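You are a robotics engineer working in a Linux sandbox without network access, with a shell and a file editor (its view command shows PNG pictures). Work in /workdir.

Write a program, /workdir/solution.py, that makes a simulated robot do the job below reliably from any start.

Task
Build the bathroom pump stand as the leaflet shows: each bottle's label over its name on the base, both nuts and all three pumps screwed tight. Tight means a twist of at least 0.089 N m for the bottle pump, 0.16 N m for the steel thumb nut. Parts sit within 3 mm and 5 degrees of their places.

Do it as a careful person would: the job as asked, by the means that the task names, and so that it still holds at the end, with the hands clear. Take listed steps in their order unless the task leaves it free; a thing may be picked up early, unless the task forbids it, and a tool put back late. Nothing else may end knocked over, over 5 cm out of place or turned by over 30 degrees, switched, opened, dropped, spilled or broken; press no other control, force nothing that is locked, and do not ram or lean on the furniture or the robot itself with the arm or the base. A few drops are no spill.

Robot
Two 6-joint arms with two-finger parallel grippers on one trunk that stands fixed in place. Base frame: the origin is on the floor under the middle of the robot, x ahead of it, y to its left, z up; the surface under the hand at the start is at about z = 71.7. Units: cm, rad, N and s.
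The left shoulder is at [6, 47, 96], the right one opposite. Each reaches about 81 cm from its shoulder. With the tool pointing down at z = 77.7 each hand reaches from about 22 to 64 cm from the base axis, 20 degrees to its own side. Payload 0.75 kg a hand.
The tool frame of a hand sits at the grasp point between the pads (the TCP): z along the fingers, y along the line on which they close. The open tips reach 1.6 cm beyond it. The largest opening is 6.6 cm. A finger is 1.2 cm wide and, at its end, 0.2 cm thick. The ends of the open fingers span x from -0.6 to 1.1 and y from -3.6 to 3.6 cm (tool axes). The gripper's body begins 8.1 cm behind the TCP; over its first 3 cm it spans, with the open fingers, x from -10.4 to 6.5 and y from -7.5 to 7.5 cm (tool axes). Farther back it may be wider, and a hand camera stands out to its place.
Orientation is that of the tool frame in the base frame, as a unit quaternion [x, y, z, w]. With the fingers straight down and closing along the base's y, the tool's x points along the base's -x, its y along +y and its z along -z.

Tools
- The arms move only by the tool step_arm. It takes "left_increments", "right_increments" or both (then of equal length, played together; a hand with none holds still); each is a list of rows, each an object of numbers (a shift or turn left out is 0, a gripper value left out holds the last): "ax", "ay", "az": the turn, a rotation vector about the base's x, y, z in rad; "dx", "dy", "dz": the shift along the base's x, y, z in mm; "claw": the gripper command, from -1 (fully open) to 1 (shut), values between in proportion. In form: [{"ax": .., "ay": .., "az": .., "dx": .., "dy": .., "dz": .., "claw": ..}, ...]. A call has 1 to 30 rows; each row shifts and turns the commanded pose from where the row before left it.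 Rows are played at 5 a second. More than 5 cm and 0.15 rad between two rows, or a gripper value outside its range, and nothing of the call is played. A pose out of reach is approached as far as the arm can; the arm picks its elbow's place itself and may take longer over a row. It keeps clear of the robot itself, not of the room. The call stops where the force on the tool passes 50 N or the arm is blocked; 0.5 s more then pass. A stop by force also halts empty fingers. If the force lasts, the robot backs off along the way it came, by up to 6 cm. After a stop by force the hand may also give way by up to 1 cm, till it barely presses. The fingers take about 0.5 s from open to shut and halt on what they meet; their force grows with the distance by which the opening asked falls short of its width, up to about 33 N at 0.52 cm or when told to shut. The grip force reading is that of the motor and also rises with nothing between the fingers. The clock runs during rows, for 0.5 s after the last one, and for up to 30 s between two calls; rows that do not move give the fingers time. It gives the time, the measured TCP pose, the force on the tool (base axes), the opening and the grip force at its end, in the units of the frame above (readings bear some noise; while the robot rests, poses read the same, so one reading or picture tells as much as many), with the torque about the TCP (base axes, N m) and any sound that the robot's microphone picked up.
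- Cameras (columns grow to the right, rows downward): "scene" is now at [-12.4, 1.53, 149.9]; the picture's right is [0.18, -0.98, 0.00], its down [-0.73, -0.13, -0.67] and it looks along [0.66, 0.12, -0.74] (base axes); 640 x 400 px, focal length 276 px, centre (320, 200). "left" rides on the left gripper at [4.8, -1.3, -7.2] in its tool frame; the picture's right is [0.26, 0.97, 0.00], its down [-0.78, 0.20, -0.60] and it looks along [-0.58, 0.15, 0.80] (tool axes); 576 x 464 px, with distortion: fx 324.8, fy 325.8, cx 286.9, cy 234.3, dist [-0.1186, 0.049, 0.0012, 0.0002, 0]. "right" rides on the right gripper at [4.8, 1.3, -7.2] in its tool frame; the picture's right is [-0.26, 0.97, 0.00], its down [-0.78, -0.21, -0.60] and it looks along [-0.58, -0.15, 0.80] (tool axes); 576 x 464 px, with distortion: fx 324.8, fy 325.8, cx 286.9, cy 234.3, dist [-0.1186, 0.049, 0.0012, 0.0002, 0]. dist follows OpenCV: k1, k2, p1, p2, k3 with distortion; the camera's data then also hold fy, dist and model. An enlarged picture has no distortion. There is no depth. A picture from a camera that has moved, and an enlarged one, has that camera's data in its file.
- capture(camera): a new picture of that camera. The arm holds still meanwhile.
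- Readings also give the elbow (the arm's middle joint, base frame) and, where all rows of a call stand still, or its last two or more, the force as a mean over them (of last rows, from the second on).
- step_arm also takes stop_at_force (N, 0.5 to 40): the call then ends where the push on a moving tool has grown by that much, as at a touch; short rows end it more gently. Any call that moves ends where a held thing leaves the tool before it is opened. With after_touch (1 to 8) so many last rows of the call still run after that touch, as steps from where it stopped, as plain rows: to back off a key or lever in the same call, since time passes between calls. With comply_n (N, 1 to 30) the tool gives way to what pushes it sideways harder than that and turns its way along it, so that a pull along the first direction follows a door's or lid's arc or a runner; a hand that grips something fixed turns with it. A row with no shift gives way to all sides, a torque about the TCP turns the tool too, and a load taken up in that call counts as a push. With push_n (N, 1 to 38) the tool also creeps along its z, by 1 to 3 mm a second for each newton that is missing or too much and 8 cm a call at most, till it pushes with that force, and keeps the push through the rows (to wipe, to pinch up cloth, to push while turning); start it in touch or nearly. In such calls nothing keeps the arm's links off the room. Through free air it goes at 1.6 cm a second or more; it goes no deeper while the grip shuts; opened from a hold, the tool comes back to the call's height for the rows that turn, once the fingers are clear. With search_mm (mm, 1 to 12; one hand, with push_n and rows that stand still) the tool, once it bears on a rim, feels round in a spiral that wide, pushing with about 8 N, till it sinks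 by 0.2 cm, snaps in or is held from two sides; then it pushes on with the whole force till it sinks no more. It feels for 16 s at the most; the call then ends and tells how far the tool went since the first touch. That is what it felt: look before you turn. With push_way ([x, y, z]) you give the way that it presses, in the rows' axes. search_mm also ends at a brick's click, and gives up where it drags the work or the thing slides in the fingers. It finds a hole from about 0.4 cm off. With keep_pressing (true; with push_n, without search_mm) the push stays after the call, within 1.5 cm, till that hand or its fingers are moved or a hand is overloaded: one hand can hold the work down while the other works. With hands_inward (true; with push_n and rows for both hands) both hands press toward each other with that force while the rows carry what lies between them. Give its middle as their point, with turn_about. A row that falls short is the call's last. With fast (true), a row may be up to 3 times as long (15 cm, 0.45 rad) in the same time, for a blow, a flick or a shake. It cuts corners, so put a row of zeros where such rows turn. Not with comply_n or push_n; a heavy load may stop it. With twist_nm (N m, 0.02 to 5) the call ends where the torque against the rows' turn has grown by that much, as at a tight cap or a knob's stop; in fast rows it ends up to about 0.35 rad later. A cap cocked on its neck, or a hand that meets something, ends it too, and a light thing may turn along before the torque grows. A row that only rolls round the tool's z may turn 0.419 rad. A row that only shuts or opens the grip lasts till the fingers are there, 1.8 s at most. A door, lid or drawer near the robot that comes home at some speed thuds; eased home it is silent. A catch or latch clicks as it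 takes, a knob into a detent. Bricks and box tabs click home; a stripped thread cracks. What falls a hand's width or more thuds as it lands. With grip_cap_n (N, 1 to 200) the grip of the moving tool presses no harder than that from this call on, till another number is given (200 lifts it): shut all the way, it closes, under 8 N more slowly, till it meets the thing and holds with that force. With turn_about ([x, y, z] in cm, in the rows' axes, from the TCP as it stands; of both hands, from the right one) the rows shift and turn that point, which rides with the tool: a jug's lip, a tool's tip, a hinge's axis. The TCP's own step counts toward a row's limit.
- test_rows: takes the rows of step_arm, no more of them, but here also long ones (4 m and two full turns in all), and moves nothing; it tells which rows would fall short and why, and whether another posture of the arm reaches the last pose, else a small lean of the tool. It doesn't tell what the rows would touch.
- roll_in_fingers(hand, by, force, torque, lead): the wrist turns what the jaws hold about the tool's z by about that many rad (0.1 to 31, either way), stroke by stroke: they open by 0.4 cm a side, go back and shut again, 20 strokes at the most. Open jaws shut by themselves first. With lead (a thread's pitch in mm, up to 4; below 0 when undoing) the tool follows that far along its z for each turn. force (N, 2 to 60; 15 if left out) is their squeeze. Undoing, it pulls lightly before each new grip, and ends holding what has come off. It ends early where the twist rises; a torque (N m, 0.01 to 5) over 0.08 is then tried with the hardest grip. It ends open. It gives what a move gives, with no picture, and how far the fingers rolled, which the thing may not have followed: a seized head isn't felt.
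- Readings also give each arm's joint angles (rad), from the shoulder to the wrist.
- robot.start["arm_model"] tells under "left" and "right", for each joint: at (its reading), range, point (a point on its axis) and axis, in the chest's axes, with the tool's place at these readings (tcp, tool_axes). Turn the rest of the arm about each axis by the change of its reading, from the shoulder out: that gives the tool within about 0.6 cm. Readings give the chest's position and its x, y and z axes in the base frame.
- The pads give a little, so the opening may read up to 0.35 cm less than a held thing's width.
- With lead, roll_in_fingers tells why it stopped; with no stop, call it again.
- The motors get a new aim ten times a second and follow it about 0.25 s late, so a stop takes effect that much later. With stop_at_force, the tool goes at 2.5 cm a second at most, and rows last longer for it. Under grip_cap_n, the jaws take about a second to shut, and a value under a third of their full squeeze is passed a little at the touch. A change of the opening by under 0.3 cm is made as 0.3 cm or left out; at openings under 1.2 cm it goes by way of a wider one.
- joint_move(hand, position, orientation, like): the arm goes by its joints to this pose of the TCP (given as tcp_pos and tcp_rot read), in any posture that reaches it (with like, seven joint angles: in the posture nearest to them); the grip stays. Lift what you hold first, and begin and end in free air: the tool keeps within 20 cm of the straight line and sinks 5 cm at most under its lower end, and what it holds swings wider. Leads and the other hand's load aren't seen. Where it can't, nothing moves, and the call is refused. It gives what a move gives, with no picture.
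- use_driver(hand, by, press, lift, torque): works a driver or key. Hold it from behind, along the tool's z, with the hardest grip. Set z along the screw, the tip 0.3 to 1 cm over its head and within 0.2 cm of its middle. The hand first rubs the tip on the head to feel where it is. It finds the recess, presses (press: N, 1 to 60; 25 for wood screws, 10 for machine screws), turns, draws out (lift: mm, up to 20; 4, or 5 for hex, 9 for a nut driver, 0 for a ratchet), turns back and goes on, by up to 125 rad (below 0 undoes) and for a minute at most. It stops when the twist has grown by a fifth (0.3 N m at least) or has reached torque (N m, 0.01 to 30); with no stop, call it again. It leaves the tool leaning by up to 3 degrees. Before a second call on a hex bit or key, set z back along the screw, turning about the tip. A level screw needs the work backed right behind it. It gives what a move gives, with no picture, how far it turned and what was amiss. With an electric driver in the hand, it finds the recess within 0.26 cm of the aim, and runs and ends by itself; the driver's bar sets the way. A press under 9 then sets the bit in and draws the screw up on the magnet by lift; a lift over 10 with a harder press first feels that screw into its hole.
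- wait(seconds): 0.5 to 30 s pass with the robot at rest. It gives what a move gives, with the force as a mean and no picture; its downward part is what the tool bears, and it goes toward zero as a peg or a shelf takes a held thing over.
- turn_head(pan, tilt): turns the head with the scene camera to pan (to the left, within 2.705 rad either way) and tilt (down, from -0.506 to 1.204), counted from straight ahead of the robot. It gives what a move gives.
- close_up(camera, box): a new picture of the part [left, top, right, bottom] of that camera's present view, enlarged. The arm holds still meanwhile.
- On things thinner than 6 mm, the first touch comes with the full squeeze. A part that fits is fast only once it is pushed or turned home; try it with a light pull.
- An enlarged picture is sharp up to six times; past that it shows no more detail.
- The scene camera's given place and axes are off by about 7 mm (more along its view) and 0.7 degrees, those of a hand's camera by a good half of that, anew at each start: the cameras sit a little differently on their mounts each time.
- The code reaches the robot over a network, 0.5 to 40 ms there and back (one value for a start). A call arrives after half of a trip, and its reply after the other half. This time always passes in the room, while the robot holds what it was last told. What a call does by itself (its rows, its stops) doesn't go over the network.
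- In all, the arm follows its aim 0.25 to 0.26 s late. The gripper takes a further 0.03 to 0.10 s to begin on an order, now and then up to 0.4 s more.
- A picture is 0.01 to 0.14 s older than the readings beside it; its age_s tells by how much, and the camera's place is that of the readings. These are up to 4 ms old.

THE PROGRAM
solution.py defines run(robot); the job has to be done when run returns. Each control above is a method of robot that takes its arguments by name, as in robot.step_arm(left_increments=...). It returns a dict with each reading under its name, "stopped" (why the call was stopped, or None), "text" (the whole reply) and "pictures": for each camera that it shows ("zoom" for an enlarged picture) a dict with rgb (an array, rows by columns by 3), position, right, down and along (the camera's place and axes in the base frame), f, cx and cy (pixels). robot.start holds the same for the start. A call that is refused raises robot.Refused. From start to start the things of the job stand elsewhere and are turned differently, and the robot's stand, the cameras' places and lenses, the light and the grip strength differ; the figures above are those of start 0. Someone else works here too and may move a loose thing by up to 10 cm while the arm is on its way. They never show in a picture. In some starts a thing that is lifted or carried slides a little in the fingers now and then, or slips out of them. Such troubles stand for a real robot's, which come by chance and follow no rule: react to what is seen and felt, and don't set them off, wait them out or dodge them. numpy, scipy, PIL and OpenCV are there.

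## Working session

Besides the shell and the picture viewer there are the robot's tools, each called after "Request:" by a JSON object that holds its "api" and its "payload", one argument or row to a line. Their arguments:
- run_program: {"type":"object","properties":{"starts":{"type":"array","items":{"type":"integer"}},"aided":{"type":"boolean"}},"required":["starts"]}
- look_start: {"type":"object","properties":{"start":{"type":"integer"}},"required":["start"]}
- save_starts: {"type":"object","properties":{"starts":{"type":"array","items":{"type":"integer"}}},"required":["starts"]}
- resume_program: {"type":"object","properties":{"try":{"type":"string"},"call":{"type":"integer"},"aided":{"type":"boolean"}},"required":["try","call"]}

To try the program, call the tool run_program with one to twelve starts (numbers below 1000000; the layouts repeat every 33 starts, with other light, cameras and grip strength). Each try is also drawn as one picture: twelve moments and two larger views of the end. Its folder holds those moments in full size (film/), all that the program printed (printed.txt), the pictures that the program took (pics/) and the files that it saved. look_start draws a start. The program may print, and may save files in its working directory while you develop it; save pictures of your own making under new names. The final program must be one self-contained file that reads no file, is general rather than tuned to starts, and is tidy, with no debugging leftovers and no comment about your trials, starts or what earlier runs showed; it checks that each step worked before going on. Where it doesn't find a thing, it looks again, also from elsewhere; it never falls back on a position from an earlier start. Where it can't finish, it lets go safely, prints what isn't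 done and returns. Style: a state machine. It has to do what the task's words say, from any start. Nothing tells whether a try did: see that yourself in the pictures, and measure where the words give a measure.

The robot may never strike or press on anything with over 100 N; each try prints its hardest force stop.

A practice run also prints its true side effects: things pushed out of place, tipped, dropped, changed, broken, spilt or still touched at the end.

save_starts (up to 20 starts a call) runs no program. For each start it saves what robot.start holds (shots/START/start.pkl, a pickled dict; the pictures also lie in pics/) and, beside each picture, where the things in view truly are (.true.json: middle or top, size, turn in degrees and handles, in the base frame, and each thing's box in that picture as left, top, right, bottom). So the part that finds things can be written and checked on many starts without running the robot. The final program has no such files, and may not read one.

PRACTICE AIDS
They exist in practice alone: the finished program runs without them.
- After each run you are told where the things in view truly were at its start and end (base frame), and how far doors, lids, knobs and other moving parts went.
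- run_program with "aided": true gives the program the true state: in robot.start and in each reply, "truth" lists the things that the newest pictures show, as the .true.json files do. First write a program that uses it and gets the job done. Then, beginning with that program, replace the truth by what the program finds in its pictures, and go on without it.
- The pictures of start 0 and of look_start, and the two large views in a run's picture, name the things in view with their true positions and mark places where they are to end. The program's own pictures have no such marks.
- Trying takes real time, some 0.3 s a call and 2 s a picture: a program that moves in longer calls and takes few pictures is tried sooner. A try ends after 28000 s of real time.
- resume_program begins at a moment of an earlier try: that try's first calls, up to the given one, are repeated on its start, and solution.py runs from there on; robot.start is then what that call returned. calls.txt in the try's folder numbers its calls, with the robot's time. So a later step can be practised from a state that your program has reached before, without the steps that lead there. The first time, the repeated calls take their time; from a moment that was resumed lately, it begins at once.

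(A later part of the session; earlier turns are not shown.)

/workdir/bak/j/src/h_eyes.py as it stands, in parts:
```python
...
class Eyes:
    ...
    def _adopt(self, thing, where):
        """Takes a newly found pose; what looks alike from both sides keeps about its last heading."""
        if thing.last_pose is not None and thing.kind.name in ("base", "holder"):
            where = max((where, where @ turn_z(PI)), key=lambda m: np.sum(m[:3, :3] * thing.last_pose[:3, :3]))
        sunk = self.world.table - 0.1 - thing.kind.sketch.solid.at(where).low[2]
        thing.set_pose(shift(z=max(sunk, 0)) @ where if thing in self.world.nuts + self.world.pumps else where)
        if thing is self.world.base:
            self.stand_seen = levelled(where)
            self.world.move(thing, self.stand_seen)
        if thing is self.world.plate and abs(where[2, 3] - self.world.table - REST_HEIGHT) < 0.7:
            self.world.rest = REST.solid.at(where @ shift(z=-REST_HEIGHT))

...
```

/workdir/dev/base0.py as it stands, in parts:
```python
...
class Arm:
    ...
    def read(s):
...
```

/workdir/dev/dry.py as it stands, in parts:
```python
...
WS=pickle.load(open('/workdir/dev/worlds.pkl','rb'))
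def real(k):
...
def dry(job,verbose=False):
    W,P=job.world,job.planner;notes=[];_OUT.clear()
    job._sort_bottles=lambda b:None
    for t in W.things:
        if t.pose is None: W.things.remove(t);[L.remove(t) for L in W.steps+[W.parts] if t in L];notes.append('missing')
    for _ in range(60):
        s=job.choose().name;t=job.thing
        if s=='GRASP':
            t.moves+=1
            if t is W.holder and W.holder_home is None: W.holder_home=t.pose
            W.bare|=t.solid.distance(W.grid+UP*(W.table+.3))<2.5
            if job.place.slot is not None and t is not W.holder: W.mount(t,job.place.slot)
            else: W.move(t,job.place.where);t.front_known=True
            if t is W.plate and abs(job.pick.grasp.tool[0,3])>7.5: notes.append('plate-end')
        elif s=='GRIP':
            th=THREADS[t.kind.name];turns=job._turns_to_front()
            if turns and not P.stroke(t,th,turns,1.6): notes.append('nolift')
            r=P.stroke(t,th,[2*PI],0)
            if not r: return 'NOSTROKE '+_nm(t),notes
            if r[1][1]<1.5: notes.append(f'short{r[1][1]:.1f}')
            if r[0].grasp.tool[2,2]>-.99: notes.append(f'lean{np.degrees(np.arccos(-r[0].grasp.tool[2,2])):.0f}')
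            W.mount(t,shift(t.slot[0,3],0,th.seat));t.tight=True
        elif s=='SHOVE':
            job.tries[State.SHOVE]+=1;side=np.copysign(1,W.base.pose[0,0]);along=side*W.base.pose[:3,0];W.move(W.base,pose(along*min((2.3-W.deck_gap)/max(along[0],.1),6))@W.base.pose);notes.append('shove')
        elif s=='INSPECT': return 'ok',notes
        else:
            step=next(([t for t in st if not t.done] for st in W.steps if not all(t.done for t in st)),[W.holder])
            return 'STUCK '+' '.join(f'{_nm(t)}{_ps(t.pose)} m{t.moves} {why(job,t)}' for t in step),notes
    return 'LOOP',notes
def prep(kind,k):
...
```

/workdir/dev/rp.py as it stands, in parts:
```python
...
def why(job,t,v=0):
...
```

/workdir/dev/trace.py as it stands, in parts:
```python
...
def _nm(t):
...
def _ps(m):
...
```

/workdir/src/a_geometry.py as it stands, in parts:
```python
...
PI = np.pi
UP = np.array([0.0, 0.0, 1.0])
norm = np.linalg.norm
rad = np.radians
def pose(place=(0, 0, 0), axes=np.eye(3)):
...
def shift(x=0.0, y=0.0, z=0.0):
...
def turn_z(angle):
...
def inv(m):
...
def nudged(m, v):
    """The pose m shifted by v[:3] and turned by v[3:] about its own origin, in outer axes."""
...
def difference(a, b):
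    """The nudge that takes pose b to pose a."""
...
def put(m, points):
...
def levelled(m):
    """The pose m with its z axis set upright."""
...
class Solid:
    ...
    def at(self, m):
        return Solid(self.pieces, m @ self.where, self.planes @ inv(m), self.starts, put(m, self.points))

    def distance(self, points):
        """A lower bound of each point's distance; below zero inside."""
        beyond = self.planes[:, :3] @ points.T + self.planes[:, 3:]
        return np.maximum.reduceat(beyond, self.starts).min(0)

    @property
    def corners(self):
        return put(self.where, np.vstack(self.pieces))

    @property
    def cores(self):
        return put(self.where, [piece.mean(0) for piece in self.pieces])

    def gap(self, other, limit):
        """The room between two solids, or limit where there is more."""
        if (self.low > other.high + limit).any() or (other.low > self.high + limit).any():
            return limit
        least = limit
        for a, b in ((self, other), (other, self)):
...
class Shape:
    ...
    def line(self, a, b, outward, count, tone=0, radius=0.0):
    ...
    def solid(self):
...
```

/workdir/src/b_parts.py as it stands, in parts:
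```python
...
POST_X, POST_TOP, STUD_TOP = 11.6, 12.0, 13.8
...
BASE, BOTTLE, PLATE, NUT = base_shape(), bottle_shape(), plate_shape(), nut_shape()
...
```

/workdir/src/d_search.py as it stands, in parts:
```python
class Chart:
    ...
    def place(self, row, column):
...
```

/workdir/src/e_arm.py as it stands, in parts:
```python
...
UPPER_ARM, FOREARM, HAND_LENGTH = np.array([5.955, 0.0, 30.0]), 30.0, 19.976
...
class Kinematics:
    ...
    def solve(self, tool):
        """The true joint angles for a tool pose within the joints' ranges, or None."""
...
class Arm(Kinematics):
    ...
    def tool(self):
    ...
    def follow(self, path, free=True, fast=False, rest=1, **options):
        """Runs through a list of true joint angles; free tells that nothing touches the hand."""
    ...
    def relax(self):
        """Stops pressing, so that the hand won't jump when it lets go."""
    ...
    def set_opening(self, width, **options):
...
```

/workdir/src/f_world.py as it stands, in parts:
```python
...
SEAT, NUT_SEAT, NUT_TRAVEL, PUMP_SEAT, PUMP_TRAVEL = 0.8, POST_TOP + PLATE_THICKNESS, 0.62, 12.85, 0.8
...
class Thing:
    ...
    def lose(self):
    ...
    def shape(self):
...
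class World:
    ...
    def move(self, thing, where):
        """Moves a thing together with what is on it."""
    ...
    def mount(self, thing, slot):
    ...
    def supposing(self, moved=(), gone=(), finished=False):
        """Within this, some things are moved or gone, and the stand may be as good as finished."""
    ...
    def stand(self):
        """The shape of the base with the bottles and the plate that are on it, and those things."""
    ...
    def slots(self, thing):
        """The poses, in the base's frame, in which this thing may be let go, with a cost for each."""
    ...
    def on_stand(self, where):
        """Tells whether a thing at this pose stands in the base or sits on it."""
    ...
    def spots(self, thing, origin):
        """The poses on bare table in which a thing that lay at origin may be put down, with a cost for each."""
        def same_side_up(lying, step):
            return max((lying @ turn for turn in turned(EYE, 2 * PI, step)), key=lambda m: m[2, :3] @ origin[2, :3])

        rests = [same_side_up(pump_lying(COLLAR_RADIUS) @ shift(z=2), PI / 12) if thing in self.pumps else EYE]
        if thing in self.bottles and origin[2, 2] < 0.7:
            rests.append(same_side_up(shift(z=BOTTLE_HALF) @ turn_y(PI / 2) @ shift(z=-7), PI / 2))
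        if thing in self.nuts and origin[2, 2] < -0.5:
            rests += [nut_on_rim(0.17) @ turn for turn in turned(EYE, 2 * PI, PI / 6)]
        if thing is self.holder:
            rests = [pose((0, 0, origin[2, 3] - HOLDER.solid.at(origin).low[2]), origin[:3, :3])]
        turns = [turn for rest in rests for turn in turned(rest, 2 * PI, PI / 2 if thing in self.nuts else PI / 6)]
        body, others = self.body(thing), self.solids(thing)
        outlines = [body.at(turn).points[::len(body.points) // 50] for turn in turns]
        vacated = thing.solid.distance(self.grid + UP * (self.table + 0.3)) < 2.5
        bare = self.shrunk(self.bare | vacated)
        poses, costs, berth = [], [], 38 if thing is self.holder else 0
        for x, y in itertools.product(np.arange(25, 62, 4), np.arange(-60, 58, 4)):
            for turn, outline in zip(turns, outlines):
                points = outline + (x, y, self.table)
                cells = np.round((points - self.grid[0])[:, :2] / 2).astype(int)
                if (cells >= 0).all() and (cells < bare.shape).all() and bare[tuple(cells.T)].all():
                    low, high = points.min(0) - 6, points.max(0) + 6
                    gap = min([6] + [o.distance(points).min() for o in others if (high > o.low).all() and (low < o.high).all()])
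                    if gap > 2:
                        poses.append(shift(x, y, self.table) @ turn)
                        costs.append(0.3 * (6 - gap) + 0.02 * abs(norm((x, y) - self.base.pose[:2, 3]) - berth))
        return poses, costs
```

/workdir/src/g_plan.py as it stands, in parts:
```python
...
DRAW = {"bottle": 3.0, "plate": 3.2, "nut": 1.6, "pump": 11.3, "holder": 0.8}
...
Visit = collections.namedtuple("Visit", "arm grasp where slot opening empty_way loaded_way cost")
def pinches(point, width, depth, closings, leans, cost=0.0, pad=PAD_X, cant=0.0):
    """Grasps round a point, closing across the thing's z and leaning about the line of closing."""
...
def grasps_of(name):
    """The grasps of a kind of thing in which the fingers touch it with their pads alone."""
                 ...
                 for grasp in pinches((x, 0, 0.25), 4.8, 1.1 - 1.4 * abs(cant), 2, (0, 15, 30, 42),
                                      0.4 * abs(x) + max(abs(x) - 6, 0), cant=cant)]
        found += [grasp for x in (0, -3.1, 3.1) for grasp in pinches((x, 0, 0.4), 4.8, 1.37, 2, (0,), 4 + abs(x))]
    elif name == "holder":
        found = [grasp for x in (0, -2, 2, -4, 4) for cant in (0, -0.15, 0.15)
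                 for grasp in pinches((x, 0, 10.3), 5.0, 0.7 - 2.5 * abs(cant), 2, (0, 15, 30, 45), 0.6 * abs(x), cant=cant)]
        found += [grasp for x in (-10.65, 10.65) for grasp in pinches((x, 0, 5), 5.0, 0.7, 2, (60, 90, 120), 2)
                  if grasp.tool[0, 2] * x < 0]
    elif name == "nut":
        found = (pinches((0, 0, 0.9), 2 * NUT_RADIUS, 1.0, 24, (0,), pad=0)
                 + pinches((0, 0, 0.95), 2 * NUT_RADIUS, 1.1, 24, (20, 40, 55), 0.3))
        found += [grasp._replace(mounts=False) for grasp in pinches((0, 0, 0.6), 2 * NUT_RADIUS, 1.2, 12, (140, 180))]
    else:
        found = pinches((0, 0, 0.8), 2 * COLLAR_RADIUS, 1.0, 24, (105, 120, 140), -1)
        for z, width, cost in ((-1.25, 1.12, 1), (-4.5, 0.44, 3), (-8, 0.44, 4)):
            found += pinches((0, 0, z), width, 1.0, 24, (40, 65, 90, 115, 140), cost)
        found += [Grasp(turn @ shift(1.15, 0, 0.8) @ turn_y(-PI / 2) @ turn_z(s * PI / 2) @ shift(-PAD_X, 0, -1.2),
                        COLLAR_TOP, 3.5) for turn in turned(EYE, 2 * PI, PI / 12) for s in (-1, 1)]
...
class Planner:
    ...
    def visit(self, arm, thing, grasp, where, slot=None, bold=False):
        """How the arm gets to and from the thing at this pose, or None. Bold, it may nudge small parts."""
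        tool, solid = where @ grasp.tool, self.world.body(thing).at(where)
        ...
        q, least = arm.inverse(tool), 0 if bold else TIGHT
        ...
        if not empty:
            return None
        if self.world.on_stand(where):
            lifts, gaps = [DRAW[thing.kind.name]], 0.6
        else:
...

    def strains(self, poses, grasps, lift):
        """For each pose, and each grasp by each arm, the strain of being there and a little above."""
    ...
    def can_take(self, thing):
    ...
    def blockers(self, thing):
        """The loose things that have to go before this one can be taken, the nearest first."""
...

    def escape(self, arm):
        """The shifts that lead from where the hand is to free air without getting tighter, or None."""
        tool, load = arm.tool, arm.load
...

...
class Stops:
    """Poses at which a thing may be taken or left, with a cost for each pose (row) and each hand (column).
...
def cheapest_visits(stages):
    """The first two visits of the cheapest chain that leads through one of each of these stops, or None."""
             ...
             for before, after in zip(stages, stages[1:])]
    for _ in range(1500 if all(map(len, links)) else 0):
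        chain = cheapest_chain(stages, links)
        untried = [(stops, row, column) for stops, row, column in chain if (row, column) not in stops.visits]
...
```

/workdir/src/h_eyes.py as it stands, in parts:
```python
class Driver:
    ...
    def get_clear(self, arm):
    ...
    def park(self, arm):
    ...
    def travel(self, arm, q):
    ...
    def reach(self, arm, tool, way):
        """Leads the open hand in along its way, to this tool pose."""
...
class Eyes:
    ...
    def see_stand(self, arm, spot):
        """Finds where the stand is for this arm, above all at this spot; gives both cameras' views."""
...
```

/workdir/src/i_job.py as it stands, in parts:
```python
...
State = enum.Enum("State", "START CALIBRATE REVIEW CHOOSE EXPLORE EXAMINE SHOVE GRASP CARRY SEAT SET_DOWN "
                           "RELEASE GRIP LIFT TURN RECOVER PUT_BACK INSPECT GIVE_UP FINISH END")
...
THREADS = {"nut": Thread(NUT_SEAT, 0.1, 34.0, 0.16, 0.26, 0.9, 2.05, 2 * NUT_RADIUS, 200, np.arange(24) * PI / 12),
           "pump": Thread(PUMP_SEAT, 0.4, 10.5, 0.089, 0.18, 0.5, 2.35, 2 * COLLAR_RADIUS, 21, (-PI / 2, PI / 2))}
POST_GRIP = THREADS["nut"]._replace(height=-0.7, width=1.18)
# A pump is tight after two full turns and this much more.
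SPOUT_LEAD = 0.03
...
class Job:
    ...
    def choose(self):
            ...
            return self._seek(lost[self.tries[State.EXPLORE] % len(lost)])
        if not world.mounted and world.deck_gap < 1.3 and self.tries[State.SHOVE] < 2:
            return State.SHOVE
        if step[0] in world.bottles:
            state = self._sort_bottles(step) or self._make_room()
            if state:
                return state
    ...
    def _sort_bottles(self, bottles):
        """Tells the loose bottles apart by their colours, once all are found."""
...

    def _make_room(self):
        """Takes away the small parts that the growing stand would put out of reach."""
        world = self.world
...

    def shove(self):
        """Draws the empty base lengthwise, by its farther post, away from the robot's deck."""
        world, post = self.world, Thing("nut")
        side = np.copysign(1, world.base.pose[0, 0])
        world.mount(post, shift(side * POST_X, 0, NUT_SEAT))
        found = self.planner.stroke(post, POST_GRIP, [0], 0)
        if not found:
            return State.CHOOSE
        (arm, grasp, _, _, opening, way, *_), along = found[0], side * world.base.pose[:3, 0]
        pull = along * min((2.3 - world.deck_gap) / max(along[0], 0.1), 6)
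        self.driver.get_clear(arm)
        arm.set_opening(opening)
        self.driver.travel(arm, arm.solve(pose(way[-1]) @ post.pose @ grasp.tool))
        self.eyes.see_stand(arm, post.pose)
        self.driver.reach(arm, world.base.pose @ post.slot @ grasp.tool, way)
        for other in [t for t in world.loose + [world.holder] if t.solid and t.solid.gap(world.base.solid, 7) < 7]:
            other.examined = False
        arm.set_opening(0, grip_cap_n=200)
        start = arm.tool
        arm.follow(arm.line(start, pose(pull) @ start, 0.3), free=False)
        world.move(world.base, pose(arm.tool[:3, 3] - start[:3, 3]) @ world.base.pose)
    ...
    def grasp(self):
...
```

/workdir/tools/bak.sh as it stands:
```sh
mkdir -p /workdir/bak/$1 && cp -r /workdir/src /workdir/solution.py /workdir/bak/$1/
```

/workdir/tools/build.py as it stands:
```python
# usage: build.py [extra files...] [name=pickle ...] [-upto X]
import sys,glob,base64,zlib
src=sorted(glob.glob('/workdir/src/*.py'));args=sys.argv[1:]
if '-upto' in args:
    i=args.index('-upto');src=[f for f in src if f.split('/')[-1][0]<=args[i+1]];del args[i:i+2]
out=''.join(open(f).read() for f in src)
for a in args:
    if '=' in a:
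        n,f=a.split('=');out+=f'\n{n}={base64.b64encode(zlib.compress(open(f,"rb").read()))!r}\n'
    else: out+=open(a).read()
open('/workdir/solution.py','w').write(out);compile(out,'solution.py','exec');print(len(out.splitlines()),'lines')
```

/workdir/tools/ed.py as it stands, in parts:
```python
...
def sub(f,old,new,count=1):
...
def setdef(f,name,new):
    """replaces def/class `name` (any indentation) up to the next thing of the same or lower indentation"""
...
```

```bash
cd /workdir && cat > /tmp/e1.py <<'EOF'
exec(open('/workdir/tools/ed.py').read())
sub('f','''    @property
    def deck_gap(self):
        """The room between the robot's deck and the plate's place on the stand."""
        return PLATE.solid.at(self.base.pose).low[0] - self.deck.high[0]

''','')
sub('f','''        for x, y in itertools.product(np.arange(25, 62, 4), np.arange(-60, 58, 4)):
''','''        places = set(itertools.product(range(25, 62, 4), range(-60, 58, 4)))
        if thing in self.nuts:
            places |= set(itertools.product(range(25, 52, 2), range(-14, 15, 2)))
        for x, y in sorted(places):
''')
sub('g','''    elif name == "nut":
''','''    elif name == "base":
        found = [grasp for x in (-POST_X, POST_X) for grasp in pinches((x, 0, 10.8), 1.18, 1.0, 24, (0, 20, 35))]
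    elif name == "nut":
''')
sub('g','''        if self.world.on_stand(where):
            lifts, gaps''','''        if thing is self.world.base:
            return Visit(arm, grasp, where, slot, opening, empty[0], [], empty[1])
        if self.world.on_stand(where):
            lifts, gaps''')
sub('g','''    def escape(self, arm):
''','''    def awkwardness(self, where):
        """How badly a stand at this pose suits the arms: up to 0 all is well, from 1 on it should be moved.

        The plate needs room beside the robot's deck, and each thread an arm that reaches it from above.
        A stand in the middle leaves no table for handing parts over, so both arms have to reach all of it.
        """
        wrists = put(where, [(x, 0, 16 + HAND_LENGTH) for x in (-POST_X, *self.world.pockets, POST_X)])
        reaches = np.array([norm(wrists - arm.shoulder, axis=1) for arm in self.arms])
        near = self.world.deck.high[0] + 2.3 - put(where, PLATE.solid.corners)[:, 0].min()
        far = (reaches.min(0).max() - 57.5) / 2.2
        in_the_way = min(reaches.max() - 72, 10 - norm(where[:2, 3] - (35, 0))) / 1.2
        return max(near, far, in_the_way)

    def slide(self):
        """The two visits that slide the empty base over free table to where it suits the arms better, or None."""
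        base, others = self.world.base, self.world.solids(self.world.base)
        gaps = [base.solid.gap(other, 2.5) - 0.1 for other in others]

        def cost(change):
            return 10 * max(-0.3, self.awkwardness(nudged(base.pose, change))) + norm(change * (1, 1, 0, 0, 0, POST_X))

        def is_free(change):
            solids = [base.kind.shape.solid.at(nudged(base.pose, share * change)) for share in (1, 0.75, 0.5, 0.25)]
            return all(solid.gap(other, 2.5) > gap for solid in solids for other, gap in zip(others, gaps))

        changes = np.array(list(itertools.product(range(-8, 9), range(-8, 9), [0], [0], [0], np.arange(-4, 5) / 8)))
        costs = np.array([cost(change) for change in changes]) - cost(np.zeros(6))
        best = list(itertools.islice((k for k in costs.argsort() if costs[k] < -2 and is_free(changes[k])), 40))
        if not best:
            return None
        stops = functools.partial(Stops, self, base, grasps_of("base"), False)
        berths = [nudged(base.pose, change) for change in changes[best]]
        return cheapest_visits([stops([base.pose], [0], 3.0), stops(berths, costs[best], 3.0)])

    def escape(self, arm):
''')
sub('i','''POST_GRIP = THREADS["nut"]._replace(height=-0.7, width=1.18)
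''','')
sub('i','''        if not world.mounted and world.deck_gap < 1.3 and self.tries[State.SHOVE] < 2:
            return State.SHOVE
        if step[0] in world.bottles:
            state = self._sort_bottles(step) or self._make_room()
''','''        if step[0] in world.bottles:
            state = self._sort_bottles(step) or self._place_base() or self._make_room()
''')
sub('i','''    def _make_room(self):
''','''    def _place_base(self):
        """Plans to move the empty base if it stands awkwardly."""
        world = self.world
        if world.mounted or self.tries[State.SHOVE] > 2 or self.planner.awkwardness(world.base.pose) < 1:
            return None
        visits = self.planner.slide()
        if visits:
            self.pick, self.place = visits
        return visits and State.SHOVE

    def _make_room(self):
''')
setdef('i','shove','''    def shove(self):
        """Slides the empty base by one of its posts; it is then sought anew."""
        world, (arm, grasp, _, _, opening, way, *_) = self.world, self.pick
        self.driver.get_clear(arm)
        arm.set_opening(opening)
        self.driver.travel(arm, arm.solve(pose(way[-1]) @ world.base.pose @ grasp.tool))
        self.eyes.see_stand(arm, world.base.pose @ pose(grasp.tool[:3, 3]))
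        self.driver.reach(arm, world.base.pose @ grasp.tool, way)
        for other in [t for t in world.loose + [world.holder] if t.solid and t.solid.gap(world.base.solid, 7) < 7]:
            other.examined = False
        arm.set_opening(0, grip_cap_n=200)
        grip = inv(world.base.pose) @ arm.tool
        arm.follow(arm.line(arm.tool, self.place.where @ grip, 0.3), free=False)
        world.move(world.base, levelled(arm.tool @ inv(grip)))
        arm.relax()
        arm.set_opening(self.place.opening)
        self.driver.park(arm)
        world.base.lose()
        return State.REVIEW
''')
EOF
python3 /tmp/e1.py && python3 - <<'EOF'
s=open('/workdir/dev/dry.py').read()
a=s.index("            job.tries[State.SHOVE]+=1;");b=s.index("        elif s=='INSPECT'")
s=s[:a]+"""            job.tries[State.SHOVE]+=1;d=difference(job.place.where,W.base.pose);a0=P.awkwardness(W.base.pose);W.bare|=(W.base.solid.distance(W.grid+UP*(W.table+.3))<2.5)&(W.grid[:,0]>22);W.move(W.base,job.place.where)
            notes.append(f'shove({d[0]:.0f},{d[1]:.0f},{np.degrees(d[5]):.0f}d {a0:.1f}>{P.awkwardness(W.base.pose):.1f} {job.pick.arm.side[0]} at {np.round(put(job.pick.where,job.pick.grasp.tool[:3,3])[:2])})')
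"""+s[b:]
open('/workdir/dev/dry.py','w').write(s)
EOF
grep -n "def levelled" -A8 src/a_geometry.py; grep -n "class Solid" -A32 src/a_geometry.py; sed -n '/def review/,/def explore/p' src/h_eyes.py
```

```text
109:def levelled(m):
110-    """The pose m with its z axis set upright."""
111-    return pose(m[:3, 3]) @ turn_z(heading(m[:3, 0]))
112-
113-
114-def box_corners(low, high):
115-    return np.array(list(itertools.product(*zip(low, high))), float)
116-
117-
123:class Solid:
124-    """A union of convex pieces, kept as their planes and as points along their edges."""
125-
126-    def __init__(self, pieces, where, planes, starts, points):
127-        self.pieces, self.where = pieces, where
128-        self.planes, self.starts, self.points = planes, starts, points
129-        self.low, self.high = points.min(0), points.max(0)
130-
131-    @classmethod
132-    def around(cls, pieces, step=0.6):
133-        """The solid whose pieces are the hulls of these sets of corners."""
134-        planes, points = [], []
135-        for corners in pieces:
136-            hull = ConvexHull(corners)
137-            flat = hull.equations.round(5)
138-            planes.append(np.unique(flat, axis=0))
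139-            for face, neighbours in enumerate(hull.neighbors):
140-                for k, other in enumerate(neighbours):
141-                    if other > face and (flat[face] != flat[other]).any():
142-                        points.append(spaced(*hull.points[np.delete(hull.simplices[face], k)], step))
143-        points = np.vstack(points)
144-        _, keep = np.unique(np.round(points / (0.4 * step)), axis=0, return_index=True)
145-        points = np.vstack([points[keep], *pieces])
146-        starts = np.cumsum([0] + [len(p) for p in planes[:-1]])
147-        return cls(pieces, np.eye(4), np.vstack(planes), starts, np.unique(points.round(3), axis=0))
148-
149-    def at(self, m):
150-        return Solid(self.pieces, m @ self.where, self.planes @ inv(m), self.starts, put(m, self.points))
151-
152-    def distance(self, points):
153-        """A lower bound of each point's distance; below zero inside."""
154-        beyond = self.planes[:, :3] @ points.T + self.planes[:, 3:]
155-        return np.maximum.reduceat(beyond, self.starts).min(0)
    def review(self):
        """Looks over the table: drops what is no longer there, finds what is lost, notes where it is bare."""
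        world, view = self.world, self.survey()
        if world.base.solid and not self._track_stand(view):
            world.base.lose()
        self.find(view, [world.base])
        held = [arm.load.thing for arm in self.rig.arms if arm.load]
        for thing in [t for t in [world.holder, world.leaflet] + world.loose if t.solid and t not in held]:
            shape = thing.kind.sketch
            fit = Fit(shape, thing.pose, [view], (0.4, 0.4, 0.1, 0.02, 0.02, 0.03), 0.7, world.solids(thing))
            if fit.count > 0.5 * len(shape.outline(thing.pose, view.camera)[0]):
                if fit.quality < 0.6 * thing.kind.quality or norm(difference(fit.pose, thing.pose)) > 1.0:
                    thing.lose()
        if world.base.solid:
            self._find_on_stand()
        self.find(view, world.things)
        points = world.grid + UP * world.table
        shown = view.shows(points, world.solids())
        world.unseen = np.where(world.shrunk(view.shows(points + UP, world.solids())).ravel(), 0.05, 1.0)
        if world.base.solid:
            tints = view.look_up(points[shown]) + 1
            tints /= tints.sum(1, keepdims=True)
            near = norm(points[shown] - world.base.pose[:3, 3], axis=1).argsort()[:250]
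            world.bare[shown] |= norm(tints - np.median(tints[near], 0), axis=1) < 0.025

    def explore(self, thing):
```

```bash
cd /workdir && export OMP_NUM_THREADS=1; (timeout 560 python3 dev/dry.py real 25 27 4 15 16 21 31 18 > /tmp/o1 2>&1 & timeout 560 python3 dev/dry.py mix 316 162 > /tmp/o2 2>&1; wait); cat /tmp/o1 /tmp/o2
```

```text
25 ok missing shove(0,3,0d 1.9>-0.5 r at [30. -1.])  moves 111111212 9s
27 ok shove(-7,-4,-14d 3.2>-0.3 l at [39. 15.]) plate-end  moves 1111111122 10s
4 ok shove(-2,2,0d 1.6>-0.5 l at [30. -3.])  moves 1111121210 10s
15 ok  moves 1221112210 22s
16 ok  moves 1111121122 28s
21 ok plate-end  moves 1111112220 22s
31 ok  moves 1111111120 15s
18 ok  moves 1111111222 15s
316 STUCK pump2(70.50,-37.23,73.71 y-97.7 t89.7) m0 ({'ok': 18, 'p:table': 3, 'empty': 1, 'f:table': 2}, (0.04, 'f', 'table')) B(28.64,19.44,72.32 y96.5 t0.0) moves 1111121201 54s
162 STUCK nut0(55.12,-7.00,71.34 y-5.2 t0.1) m0 ({'p:plate': 4, 'p:body wash bottle': 10, 'p:holder': 4}, (-1.52, 'p', 'body wash bottle')) B(43.49,-3.96,71.44 y-80.5 t0.0) moves 1111010000 3s
```

```bash
cd /workdir && cat > /tmp/bp3.py <<'EOF'
import sys
sk=list(map(int,sys.argv[1:]));sys.argv=['x']
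exec(open('/workdir/dev/dry.py').read())
job=real(1);W,P=job.world,job.planner
thing=W.nuts[0]
for t in W.things:
    if t is not W.base and t is not thing: t.lose()
W.rest=None
for t in W.bottles+[W.plate]: W.mount(t,W.slots(t)[0][0])
grasps=[g for g in grasps_of('nut') if g.mounts];n=len(grasps)
spots=[shift(x,y,W.table) for x in range(27,38,2) for y in range(-14,5,2)]
C=P.strains(spots,grasps,3.0)
for skew in sk:
  print('skew',skew,' y=',*[f'{y:7d}' for y in range(2,19,2)])
  for x in range(45,26,-3):
    line=''
    for y in range(2,19,2):
        B=shift(x,y,W.table)@turn_z(PI/2-rad(skew));W.move(W.base,B)
        posts=[B@shift(px,0,NUT_SEAT+NUT_TRAVEL) for px in (-POST_X,POST_X)]
        S=P.strains(posts,grasps,2.6)
        if np.isfinite(S[:,n:]).any(1).all(): cnt='B'
        else:
            cnt=0
            for s,c in zip(spots,C):
                if min(NUT.solid.at(s).gap(o,2.1) for o in W.solids(thing))<2: continue
                cnt+=all(any(P.visit(arm,thing,grasps[j],s) for j in c[a*n:(a+1)*n].argsort() if np.isfinite(c[a*n+j])) for a,arm in enumerate(P.arms))
                if cnt>=9: break
        line+=f'  {cnt}/{P.awkwardness(B):4.1f}'
    print(f'   x={x}      ',line,flush=True)
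EOF
export OMP_NUM_THREADS=1; (timeout 560 python3 /tmp/bp3.py 44 22 > /tmp/o1 2>&1 & timeout 560 python3 /tmp/bp3.py 0 -22 -44 > /tmp/o2 2>&1; wait); cat /tmp/o1 /tmp/o2
```

```text
skew 44  y=       2       4       6       8      10      12      14      16      18
   x=45         B/ 1.4  B/ 0.9  9/ 0.4  9/-0.1  9/-0.6  9/-1.1  9/-1.5  9/-1.9  9/-2.3
   x=42         B/ 0.9  B/ 1.6  B/ 0.7  9/-0.5  9/-1.4  9/-2.2  9/-2.7  9/-3.1  9/-3.5
   x=39         B/-0.3  B/ 0.8  B/ 2.2  B/ 0.9  9/-0.6  9/-2.2  9/-3.6  9/-4.3  9/-4.7
   x=36         B/-1.1  B/-0.6  B/ 0.8  B/ 1.6  B/-0.0  9/-1.7  9/-3.4  9/-5.0  9/-5.8
   x=33         B/-1.8  B/-1.8  B/-0.4  B/ 1.0  B/-0.2  B/-1.8  9/-2.9  9/-2.9  9/-2.9
   x=30         B/ 0.1  B/ 0.1  B/ 0.1  B/ 0.1  B/ 0.1  B/ 0.1  9/ 0.1  9/ 0.1  9/ 0.1
   x=27         B/ 3.1  B/ 3.1  B/ 3.1  B/ 3.1  B/ 3.1  B/ 3.1  B/ 3.1  9/ 3.1  9/ 3.1
skew 22  y=       2       4       6       8      10      12      14      16      18
   x=45         B/ 1.4  B/ 0.8  9/ 1.3  9/ 0.6  9/ 0.6  9/ 0.4  9/-0.3  9/-1.0  9/-1.7
   x=42         B/ 0.8  B/ 1.6  B/ 0.7  9/-0.2  9/-0.2  9/-0.4  9/-1.1  9/-1.8  9/-2.5
   x=39         B/-0.3  B/ 0.8  B/ 2.2  B/ 0.9  9/-0.6  9/-1.1  9/-1.9  9/-2.6  9/-3.3
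   x=36         B/-1.1  B/-0.4  B/ 1.0  B/ 1.6  B/-0.0  9/-1.7  9/-2.6  9/-3.3  9/-4.1
   x=33         B/-1.8  B/-1.6  B/-0.1  B/ 1.4  B/-0.2  9/-1.8  9/-3.2  9/-4.0  9/-4.8
   x=30         B/-2.4  B/-2.6  B/-1.1  B/ 0.4  B/-1.0  B/-2.5  9/-3.5  9/-3.5  9/-3.5
   x=27         B/-0.5  B/-0.5  B/-0.5  B/-0.5  B/-0.5  B/-0.5  9/-0.5  9/-0.5  9/-0.5
skew 0  y=       2       4       6       8      10      12      14      16      18
   x=45         B/ 1.4  B/ 1.3  B/ 2.0  9/ 1.5  9/ 1.5  9/ 1.9  9/ 1.2  9/ 0.6  9/-0.1
   x=42         B/ 0.5  B/ 0.9  B/ 1.1  B/ 0.6  9/ 0.7  9/ 1.1  9/ 0.4  9/-0.3  9/-1.0
   x=39         B/-0.3  B/-0.3  B/ 1.1  B/ 0.9  9/-0.1  9/ 0.3  9/-0.4  9/-1.1  9/-1.8
   x=36         B/-1.1  B/-1.1  B/ 0.0  B/ 1.5  B/-0.0  9/-0.5  9/-1.2  9/-1.9  9/-2.7
   x=33         B/-1.8  B/-1.9  B/-0.9  B/ 0.6  B/-0.2  B/-1.2  9/-1.9  9/-2.7  9/-3.4
   x=30         B/-2.4  B/-2.5  B/-1.7  B/-0.3  B/-1.0  B/-1.8  9/-2.6  9/-3.4  9/-4.1
   x=27         B/-3.0  B/-3.1  B/-2.3  B/-1.1  B/-2.3  B/-2.4  B/-3.2  9/-4.0  9/-4.8
skew -22  y=       2       4       6       8      10      12      14      16      18
   x=45         B/ 1.5  B/ 2.1  B/ 2.7  B/ 2.5  9/ 3.1  9/ 2.9  9/ 2.3  9/ 1.7  9/ 1.1
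   x=42         B/ 0.6  B/ 1.3  B/ 1.8  B/ 1.5  B/ 2.2  9/ 2.0  9/ 1.4  9/ 0.7  9/ 0.1
   x=39         B/-0.3  B/ 0.4  B/ 1.0  B/ 0.6  B/ 1.3  B/ 1.2  9/ 0.5  9/-0.2  9/-0.9
   x=36         B/-1.1  B/-0.4  B/ 0.2  B/-0.2  B/ 0.5  B/ 0.3  9/-0.4  9/-1.1  9/-1.7
   x=33         B/-1.8  B/-1.1  B/-0.5  B/-1.0  B/-0.2  B/-0.4  B/-1.2  9/-1.9  9/-2.6
   x=30         B/-2.4  B/-1.8  B/-1.2  B/-1.7  B/-1.0  B/-1.2  B/-1.9  9/-2.7  9/-3.4
   x=27         B/-0.5  B/-0.5  B/-0.5  B/-0.5  B/-0.5  B/-0.5  B/-0.5  B/-0.5  9/-0.5
skew -44  y=       2       4       6       8      10      12      14      16      18
   x=45         B/ 2.6  B/ 3.2  B/ 3.8  B/ 4.4  B/ 4.0  B/ 3.4  B/ 2.8  9/ 2.2  9/ 1.6
   x=42         B/ 1.6  B/ 2.3  B/ 2.8  B/ 3.5  B/ 3.0  B/ 2.4  B/ 1.8  9/ 1.2  9/ 0.6
   x=39         B/ 0.7  B/ 1.4  B/ 1.9  B/ 2.5  B/ 2.1  B/ 1.5  B/ 0.8  B/ 0.2  9/-0.4
   x=36         B/-0.1  B/ 0.6  B/ 1.0  B/ 1.7  B/ 1.2  B/ 0.5  B/-0.1  B/-0.8  9/-1.4
   x=33         B/-0.9  B/-0.2  B/ 0.1  B/ 0.9  B/ 0.4  B/-0.3  B/-1.0  B/-1.7  B/-2.3
   x=30         B/ 0.1  B/ 0.1  B/ 0.1  B/ 0.1  B/ 0.1  B/ 0.1  B/ 0.1  B/ 0.1  B/ 0.1
   x=27         B/ 3.1  B/ 3.1  B/ 3.1  B/ 3.1  B/ 3.1  B/ 3.1  B/ 3.1  B/ 3.1  B/ 3.1
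```

```bash
cd /workdir && python3 - <<'EOF'
s=open('/tmp/bp3.py').read()
s=s.replace("if np.isfinite(S[:,n:]).any(1).all(): cnt='B'","if all(any(P.visit(P.arms[1],thing,grasps[j],p) for j in c[n:].argsort() if np.isfinite(c[n+j])) for p,c in zip(posts,S)): cnt='B'")
s=s.replace("range(2,19,2)","range(-2,15,2)")
open('/tmp/bp3.py','w').write(s)
EOF
export OMP_NUM_THREADS=1; (timeout 560 python3 /tmp/bp3.py 44 30 > /tmp/o1 2>&1 & timeout 560 python3 /tmp/bp3.py 15 0 -22 > /tmp/o2 2>&1; wait); cat /tmp/o1 /tmp/o2
```

```text
skew 44  y=      -2       0       2       4       6       8      10      12      14
   x=45         B/ 2.6  B/ 2.1  9/ 1.4  9/ 0.9  9/ 0.4  9/-0.1  9/-0.6  9/-1.1  9/-1.5
   x=42         B/ 1.6  B/ 1.2  B/ 0.9  1/ 1.6  5/ 0.7  9/-0.5  9/-1.4  9/-2.2  9/-2.7
   x=39         B/ 0.7  B/ 0.4  B/-0.3  B/ 0.8  0/ 2.2  2/ 0.9  9/-0.6  9/-2.2  9/-3.6
   x=36         B/-0.1  B/-0.3  B/-1.1  B/-0.6  B/ 0.8  3/ 1.6  9/-0.0  9/-1.7  9/-3.4
   x=33         B/-0.9  B/-1.0  B/-1.8  B/-1.8  B/-0.4  B/ 1.0  9/-0.2  9/-1.8  9/-2.9
   x=30         B/ 0.1  B/ 0.1  B/ 0.1  B/ 0.1  B/ 0.1  B/ 0.1  B/ 0.1  9/ 0.1  9/ 0.1
   x=27         B/ 3.1  B/ 3.1  B/ 3.1  B/ 3.1  B/ 3.1  B/ 3.1  B/ 3.1  B/ 3.1  9/ 3.1
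skew 30  y=      -2       0       2       4       6       8      10      12      14
   x=45         B/ 1.9  9/ 2.1  9/ 1.4  9/ 0.7  9/ 1.0  9/ 0.3  9/ 0.5  9/-0.2  9/-0.9
   x=42         B/ 0.9  B/ 1.2  B/ 1.0  9/ 1.6  9/ 0.7  9/-0.5  9/-0.3  9/-1.0  9/-1.7
   x=39         B/ 0.1  B/ 0.4  B/-0.3  B/ 1.0  0/ 2.3  2/ 0.9  9/-0.6  9/-1.7  9/-2.5
   x=36         B/-0.8  B/-0.3  B/-1.1  B/-0.3  B/ 1.1  0/ 1.6  2/-0.0  9/-1.7  9/-3.1
   x=33         B/-1.5  B/-1.0  B/-1.8  B/-1.5  B/-0.1  0/ 1.4  7/-0.2  9/-1.8  9/-3.5
   x=30         B/-2.0  B/-1.6  B/-2.0  B/-2.0  B/-1.2  B/ 0.3  9/-1.0  9/-2.0  9/-2.0
   x=27         B/ 1.0  B/ 1.0  B/ 1.0  B/ 1.0  B/ 1.0  B/ 1.0  B/ 1.0  9/ 1.0  9/ 1.0
skew 15  y=      -2       0       2       4       6       8      10      12      14
   x=45         B/ 1.4  B/ 2.1  B/ 1.4  9/ 0.9  9/ 1.6  9/ 0.9  9/ 0.8  9/ 0.9  9/ 0.2
   x=42         B/ 0.5  B/ 1.2  B/ 0.5  B/ 1.6  9/ 0.8  9/ 0.1  9/-0.0  9/ 0.1  9/-0.6
   x=39         B/-0.3  B/ 0.4  B/-0.3  B/ 0.6  5/ 2.0  9/ 0.9  9/-0.6  9/-0.6  9/-1.4
   x=36         B/-1.1  B/-0.3  B/-1.1  B/-0.6  B/ 0.8  1/ 1.6  5/-0.0  9/-1.3  9/-2.1
   x=33         B/-1.8  B/-1.0  B/-1.8  B/-1.7  B/-0.2  0/ 1.3  0/-0.2  8/-1.8  9/-2.7
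   x=30         B/-2.4  B/-1.6  B/-2.4  B/-2.8  B/-1.2  B/ 0.3  9/-1.0  9/-2.5  9/-3.3
   x=27         B/-1.9  B/-1.9  B/-1.9  B/-1.9  B/-1.9  B/-1.1  B/-1.9  9/-1.9  9/-1.9
skew 0  y=      -2       0       2       4       6       8      10      12      14
   x=45         B/ 1.4  B/ 2.1  B/ 1.4  B/ 1.3  B/ 2.0  9/ 1.5  9/ 1.5  9/ 1.9  9/ 1.2
   x=42         B/ 0.5  B/ 1.2  B/ 0.5  B/ 0.9  B/ 1.1  9/ 0.6  9/ 0.7  9/ 1.1  9/ 0.4
   x=39         B/-0.3  B/ 0.4  B/-0.3  B/-0.3  B/ 1.1  B/ 0.9  9/-0.1  9/ 0.3  9/-0.4
   x=36         B/-1.1  B/-0.3  B/-1.1  B/-1.1  B/ 0.0  B/ 1.5  9/-0.0  9/-0.5  9/-1.2
   x=33         B/-1.8  B/-1.0  B/-1.8  B/-1.9  B/-0.9  B/ 0.6  B/-0.2  9/-1.2  9/-1.9
   x=30         B/-2.4  B/-1.6  B/-2.4  B/-2.5  B/-1.7  B/-0.3  B/-1.0  9/-1.8  9/-2.6
   x=27         B/-3.0  B/-2.2  B/-3.0  B/-3.1  B/-2.3  B/-1.1  B/-2.3  9/-2.4  9/-3.2
skew -22  y=      -2       0       2       4       6       8      10      12      14
   x=45         B/ 1.4  B/ 2.1  B/ 1.5  B/ 2.1  B/ 2.7  B/ 2.5  9/ 3.1  9/ 2.9  9/ 2.3
   x=42         B/ 0.8  B/ 1.2  B/ 0.6  B/ 1.3  B/ 1.8  B/ 1.5  B/ 2.2  9/ 2.0  9/ 1.4
   x=39         B/-0.3  B/ 0.4  B/-0.3  B/ 0.4  B/ 1.0  B/ 0.6  B/ 1.3  B/ 1.2  9/ 0.5
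   x=36         B/-1.1  B/-0.3  B/-1.1  B/-0.4  B/ 0.2  B/-0.2  B/ 0.5  B/ 0.3  9/-0.4
   x=33         B/-1.8  B/-1.0  B/-1.8  B/-1.1  B/-0.5  B/-1.0  B/-0.2  B/-0.4  B/-1.2
   x=30         B/-2.4  B/-1.6  B/-2.4  B/-1.8  B/-1.2  B/-1.7  B/-1.0  9/-1.2  B/-1.9
   x=27         B/-0.5  B/-0.5  B/-0.5  B/-0.5  B/-0.5  B/-0.5  B/-0.5  B/-0.5  9/-0.5
```

```bash
cd /workdir && cat > /tmp/e1.py <<'EOF'
exec(open('/workdir/tools/ed.py').read())
sub('g','''        A stand in the middle leaves no table for handing parts over, so both arms have to reach all of it.
''','''        A stand that points at an arm and ends just out of its reach leaves no table for handing parts over.
''')
sub('g','''        in_the_way = min(reaches.max() - 72, 10 - norm(where[:2, 3] - (35, 0))) / 1.2
''','''        in_the_way = max(min(3.2 - abs(reach.max() - 75.3), np.ptp(reach) - 20) for reach in reaches)
''')
EOF
python3 /tmp/e1.py; cat > /tmp/d3.py <<'EOF'
import sys
sys.argv=['x']
exec(open('/workdir/dev/dry.py').read())
print([ (k,round(float((j:=real(k)).planner.awkwardness(j.world.base.pose)),1)) for k in sorted(WS)])
for k in (316,162):
    job=prep('mix',k);print(dry(job));W=job.world
    for t in W.things: print('  ',_nm(t),_ps(t.pose) if t.pose is not None else None,t.slot is not None)
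    if k==316:
        P=job.planner;thing=W.pumps[2];grasps=grasps_of('pump');n=len(grasps)
        slots,extra=W.slots(thing)
        goal=Stops(P,thing,grasps,True,[W.base.pose@s for s in slots],extra,DRAW['pump']+1,slots)
        origin=Stops(P,thing,grasps,True,[thing.pose],[0],.8)
        print([np.isfinite(goal.costs[:,a*n:(a+1)*n]).sum() for a in (0,1)],[np.isfinite(origin.costs[:,a*n:(a+1)*n]).sum() for a in (0,1)])
        spots,extra=W.spots(thing,thing.pose);table=Stops(P,thing,grasps,True,spots,extra,3.0)
        for st in ([origin,table,goal],[origin,table,table,goal],[origin,table,table,table,goal]):
            print(len(spots),bool(cheapest_visits(st)),[ (len(s.visits),sum(v is not None for v in s.visits.values())) for s in (origin,table,goal)])
EOF
OMP_NUM_THREADS=1 python3 /tmp/d3.py
```

```text
[(0, -1.9), (1, -0.4), (2, -0.5), (3, -2.0), (4, 1.8), (5, -3.2), (6, 0.4), (7, 0.6), (8, -1.3), (9, 0.1), (10, -1.0), (11, -2.0), (12, 0.4), (13, -1.9), (14, 0.1), (15, 0.3), (16, 2.6), (17, 0.8), (18, -0.2), (19, -4.8), (20, -1.1), (21, 0.8), (22, -1.8), (23, -0.7), (24, 0.6), (25, 2.2), (26, -1.0), (27, 3.2), (28, 0.4), (29, -1.4), (30, 0.6), (31, 0.8)]
("STUCK pump2(70.50,-37.23,73.71 y-97.7 t89.7) m0 ({'ok': 18, 'p:table': 3, 'empty': 1, 'f:table': 2}, (0.04, 'f', 'table'))", [])
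   leaflet (72.20,4.70,72.77 y-86.9 t0.1) False
   holder (33.00,-12.00,72.41 y65.2 t0.5) False
   base (28.64,19.44,72.32 y96.5 t0.0) False
   body (27.94,25.64,73.12 y96.5 t0.0) True
   conditioner (28.64,19.44,73.12 y96.5 t0.0) True
   shampoo (29.35,13.23,73.12 y96.5 t0.0) True
   plate (28.64,19.44,84.32 y96.5 t0.0) True
   nut0 (29.96,7.91,84.82 y96.5 t0.0) True
   nut1 (27.33,30.96,84.82 y96.5 t0.0) True
   pump0 (29.35,13.23,85.17 y96.5 t0.0) True
   pump1 (28.64,19.44,85.17 y96.5 t0.0) True
   pump2 (70.50,-37.23,73.71 y-97.7 t89.7) False
[np.int64(2290), np.int64(22)] [np.int64(0), np.int64(24)]
987 False [(11, 11), (12, 0), (154, 41)]
987 False [(17, 17), (1454, 406), (206, 78)]
987 True [(18, 18), (1988, 661), (206, 78)]
("STUCK nut0(55.12,-7.00,71.34 y-5.2 t0.1) m0 ({'p:plate': 4, 'p:body wash bottle': 10, 'p:holder': 4}, (-1.52, 'p', 'body wash bottle'))", [])
   leaflet (75.24,13.22,71.71 y-82.6 t0.2) False
   holder (54.94,-27.89,71.46 y101.4 t0.6) False
   base (43.49,-3.96,71.44 y-80.5 t0.0) False
   body (44.52,-10.12,72.24 y-80.5 t0.0) True
   conditioner (43.49,-3.96,72.24 y-80.5 t0.0) True
   shampoo (42.45,2.21,72.24 y-80.5 t0.0) True
   plate (43.49,-3.96,83.44 y99.5 t0.0) True
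   nut0 (55.12,-7.00,71.34 y-5.2 t0.1) False
   nut1 (45.40,-15.40,83.94 y-80.5 t0.0) True
   pump0 (38.98,-21.76,72.97 y-145.4 t89.8) False
   pump1 (33.07,-34.17,72.96 y-66.4 t89.9) False
   pump2 (59.91,-36.05,73.30 y115.5 t86.1) False
```

```bash
cd /workdir && cat > /tmp/d3.py <<'EOF'
import sys
sys.argv=['x']
exec(open('/workdir/dev/dry.py').read())
job=prep('mix',162);print(dry(job));W=job.world;P=job.planner;t=W.nuts[0]
print([_nm(b) for b in P.blockers(t)])
for o in W.loose+[W.holder]: print(_nm(o),t.solid.gap(o.solid,30))
with W.supposing(gone=[W.holder]+W.pumps): print(P.can_take(t),why(job,t))
with W.supposing(gone=[W.holder]+W.pumps,finished=True): print(P.can_take(t),why(job,t))
print(P.can_take(W.holder),why(job,W.holder),[_nm(b) for b in P.blockers(W.holder)])
EOF
OMP_NUM_THREADS=1 python3 /tmp/d3.py
```

```text
("STUCK nut0(55.12,-7.00,71.34 y-5.2 t0.1) m0 ({'p:plate': 4, 'p:body wash bottle': 10, 'p:holder': 4}, (-1.52, 'p', 'body wash bottle'))", [])
[]
nut0 -0.00018335000000746504
pump0 10.674330772301651
pump1 23.451951559903456
pump2 21.642236810029296
holder 7.969061784142642
False ({'p:plate': 6, 'p:body wash bottle': 12}, (-0.78, 'p', 'plate'))
False ({'a:base': 2, 'p:body wash bottle': 3, 'p:base': 13}, (-1.71, 'p', 'base'))
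True ({'p:holder': 43, 'ok': 155, 'empty': 6, 'p:nut': 2}, (-0.04, 'p', 'holder')) []
```

```bash
cd /workdir && cat > /tmp/e1.py <<'EOF'
exec(open('/workdir/tools/ed.py').read())
sub('g','''    for _ in range(1500 if all(map(len, links)) else 0):
''','''    patience = 5000 if stages[0].bold else 1500
    for _ in range(patience if all(map(len, links)) else 0):
''')
EOF
python3 /tmp/e1.py; export OMP_NUM_THREADS=1; timeout 500 python3 dev/dry.py mix 316; python3 tools/build.py dev/trace.py; sh tools/bak.sh l; (nohup python3 dev/dry.py real $(seq 0 31) > /tmp/dr.txt 2>&1; nohup python3 dev/dry.py mix $(seq 400 460) > /tmp/dm1.txt 2>&1) > /dev/null 2>&1 &
```

```text
316 ok  moves 1111121232 67s
3135 lines
```

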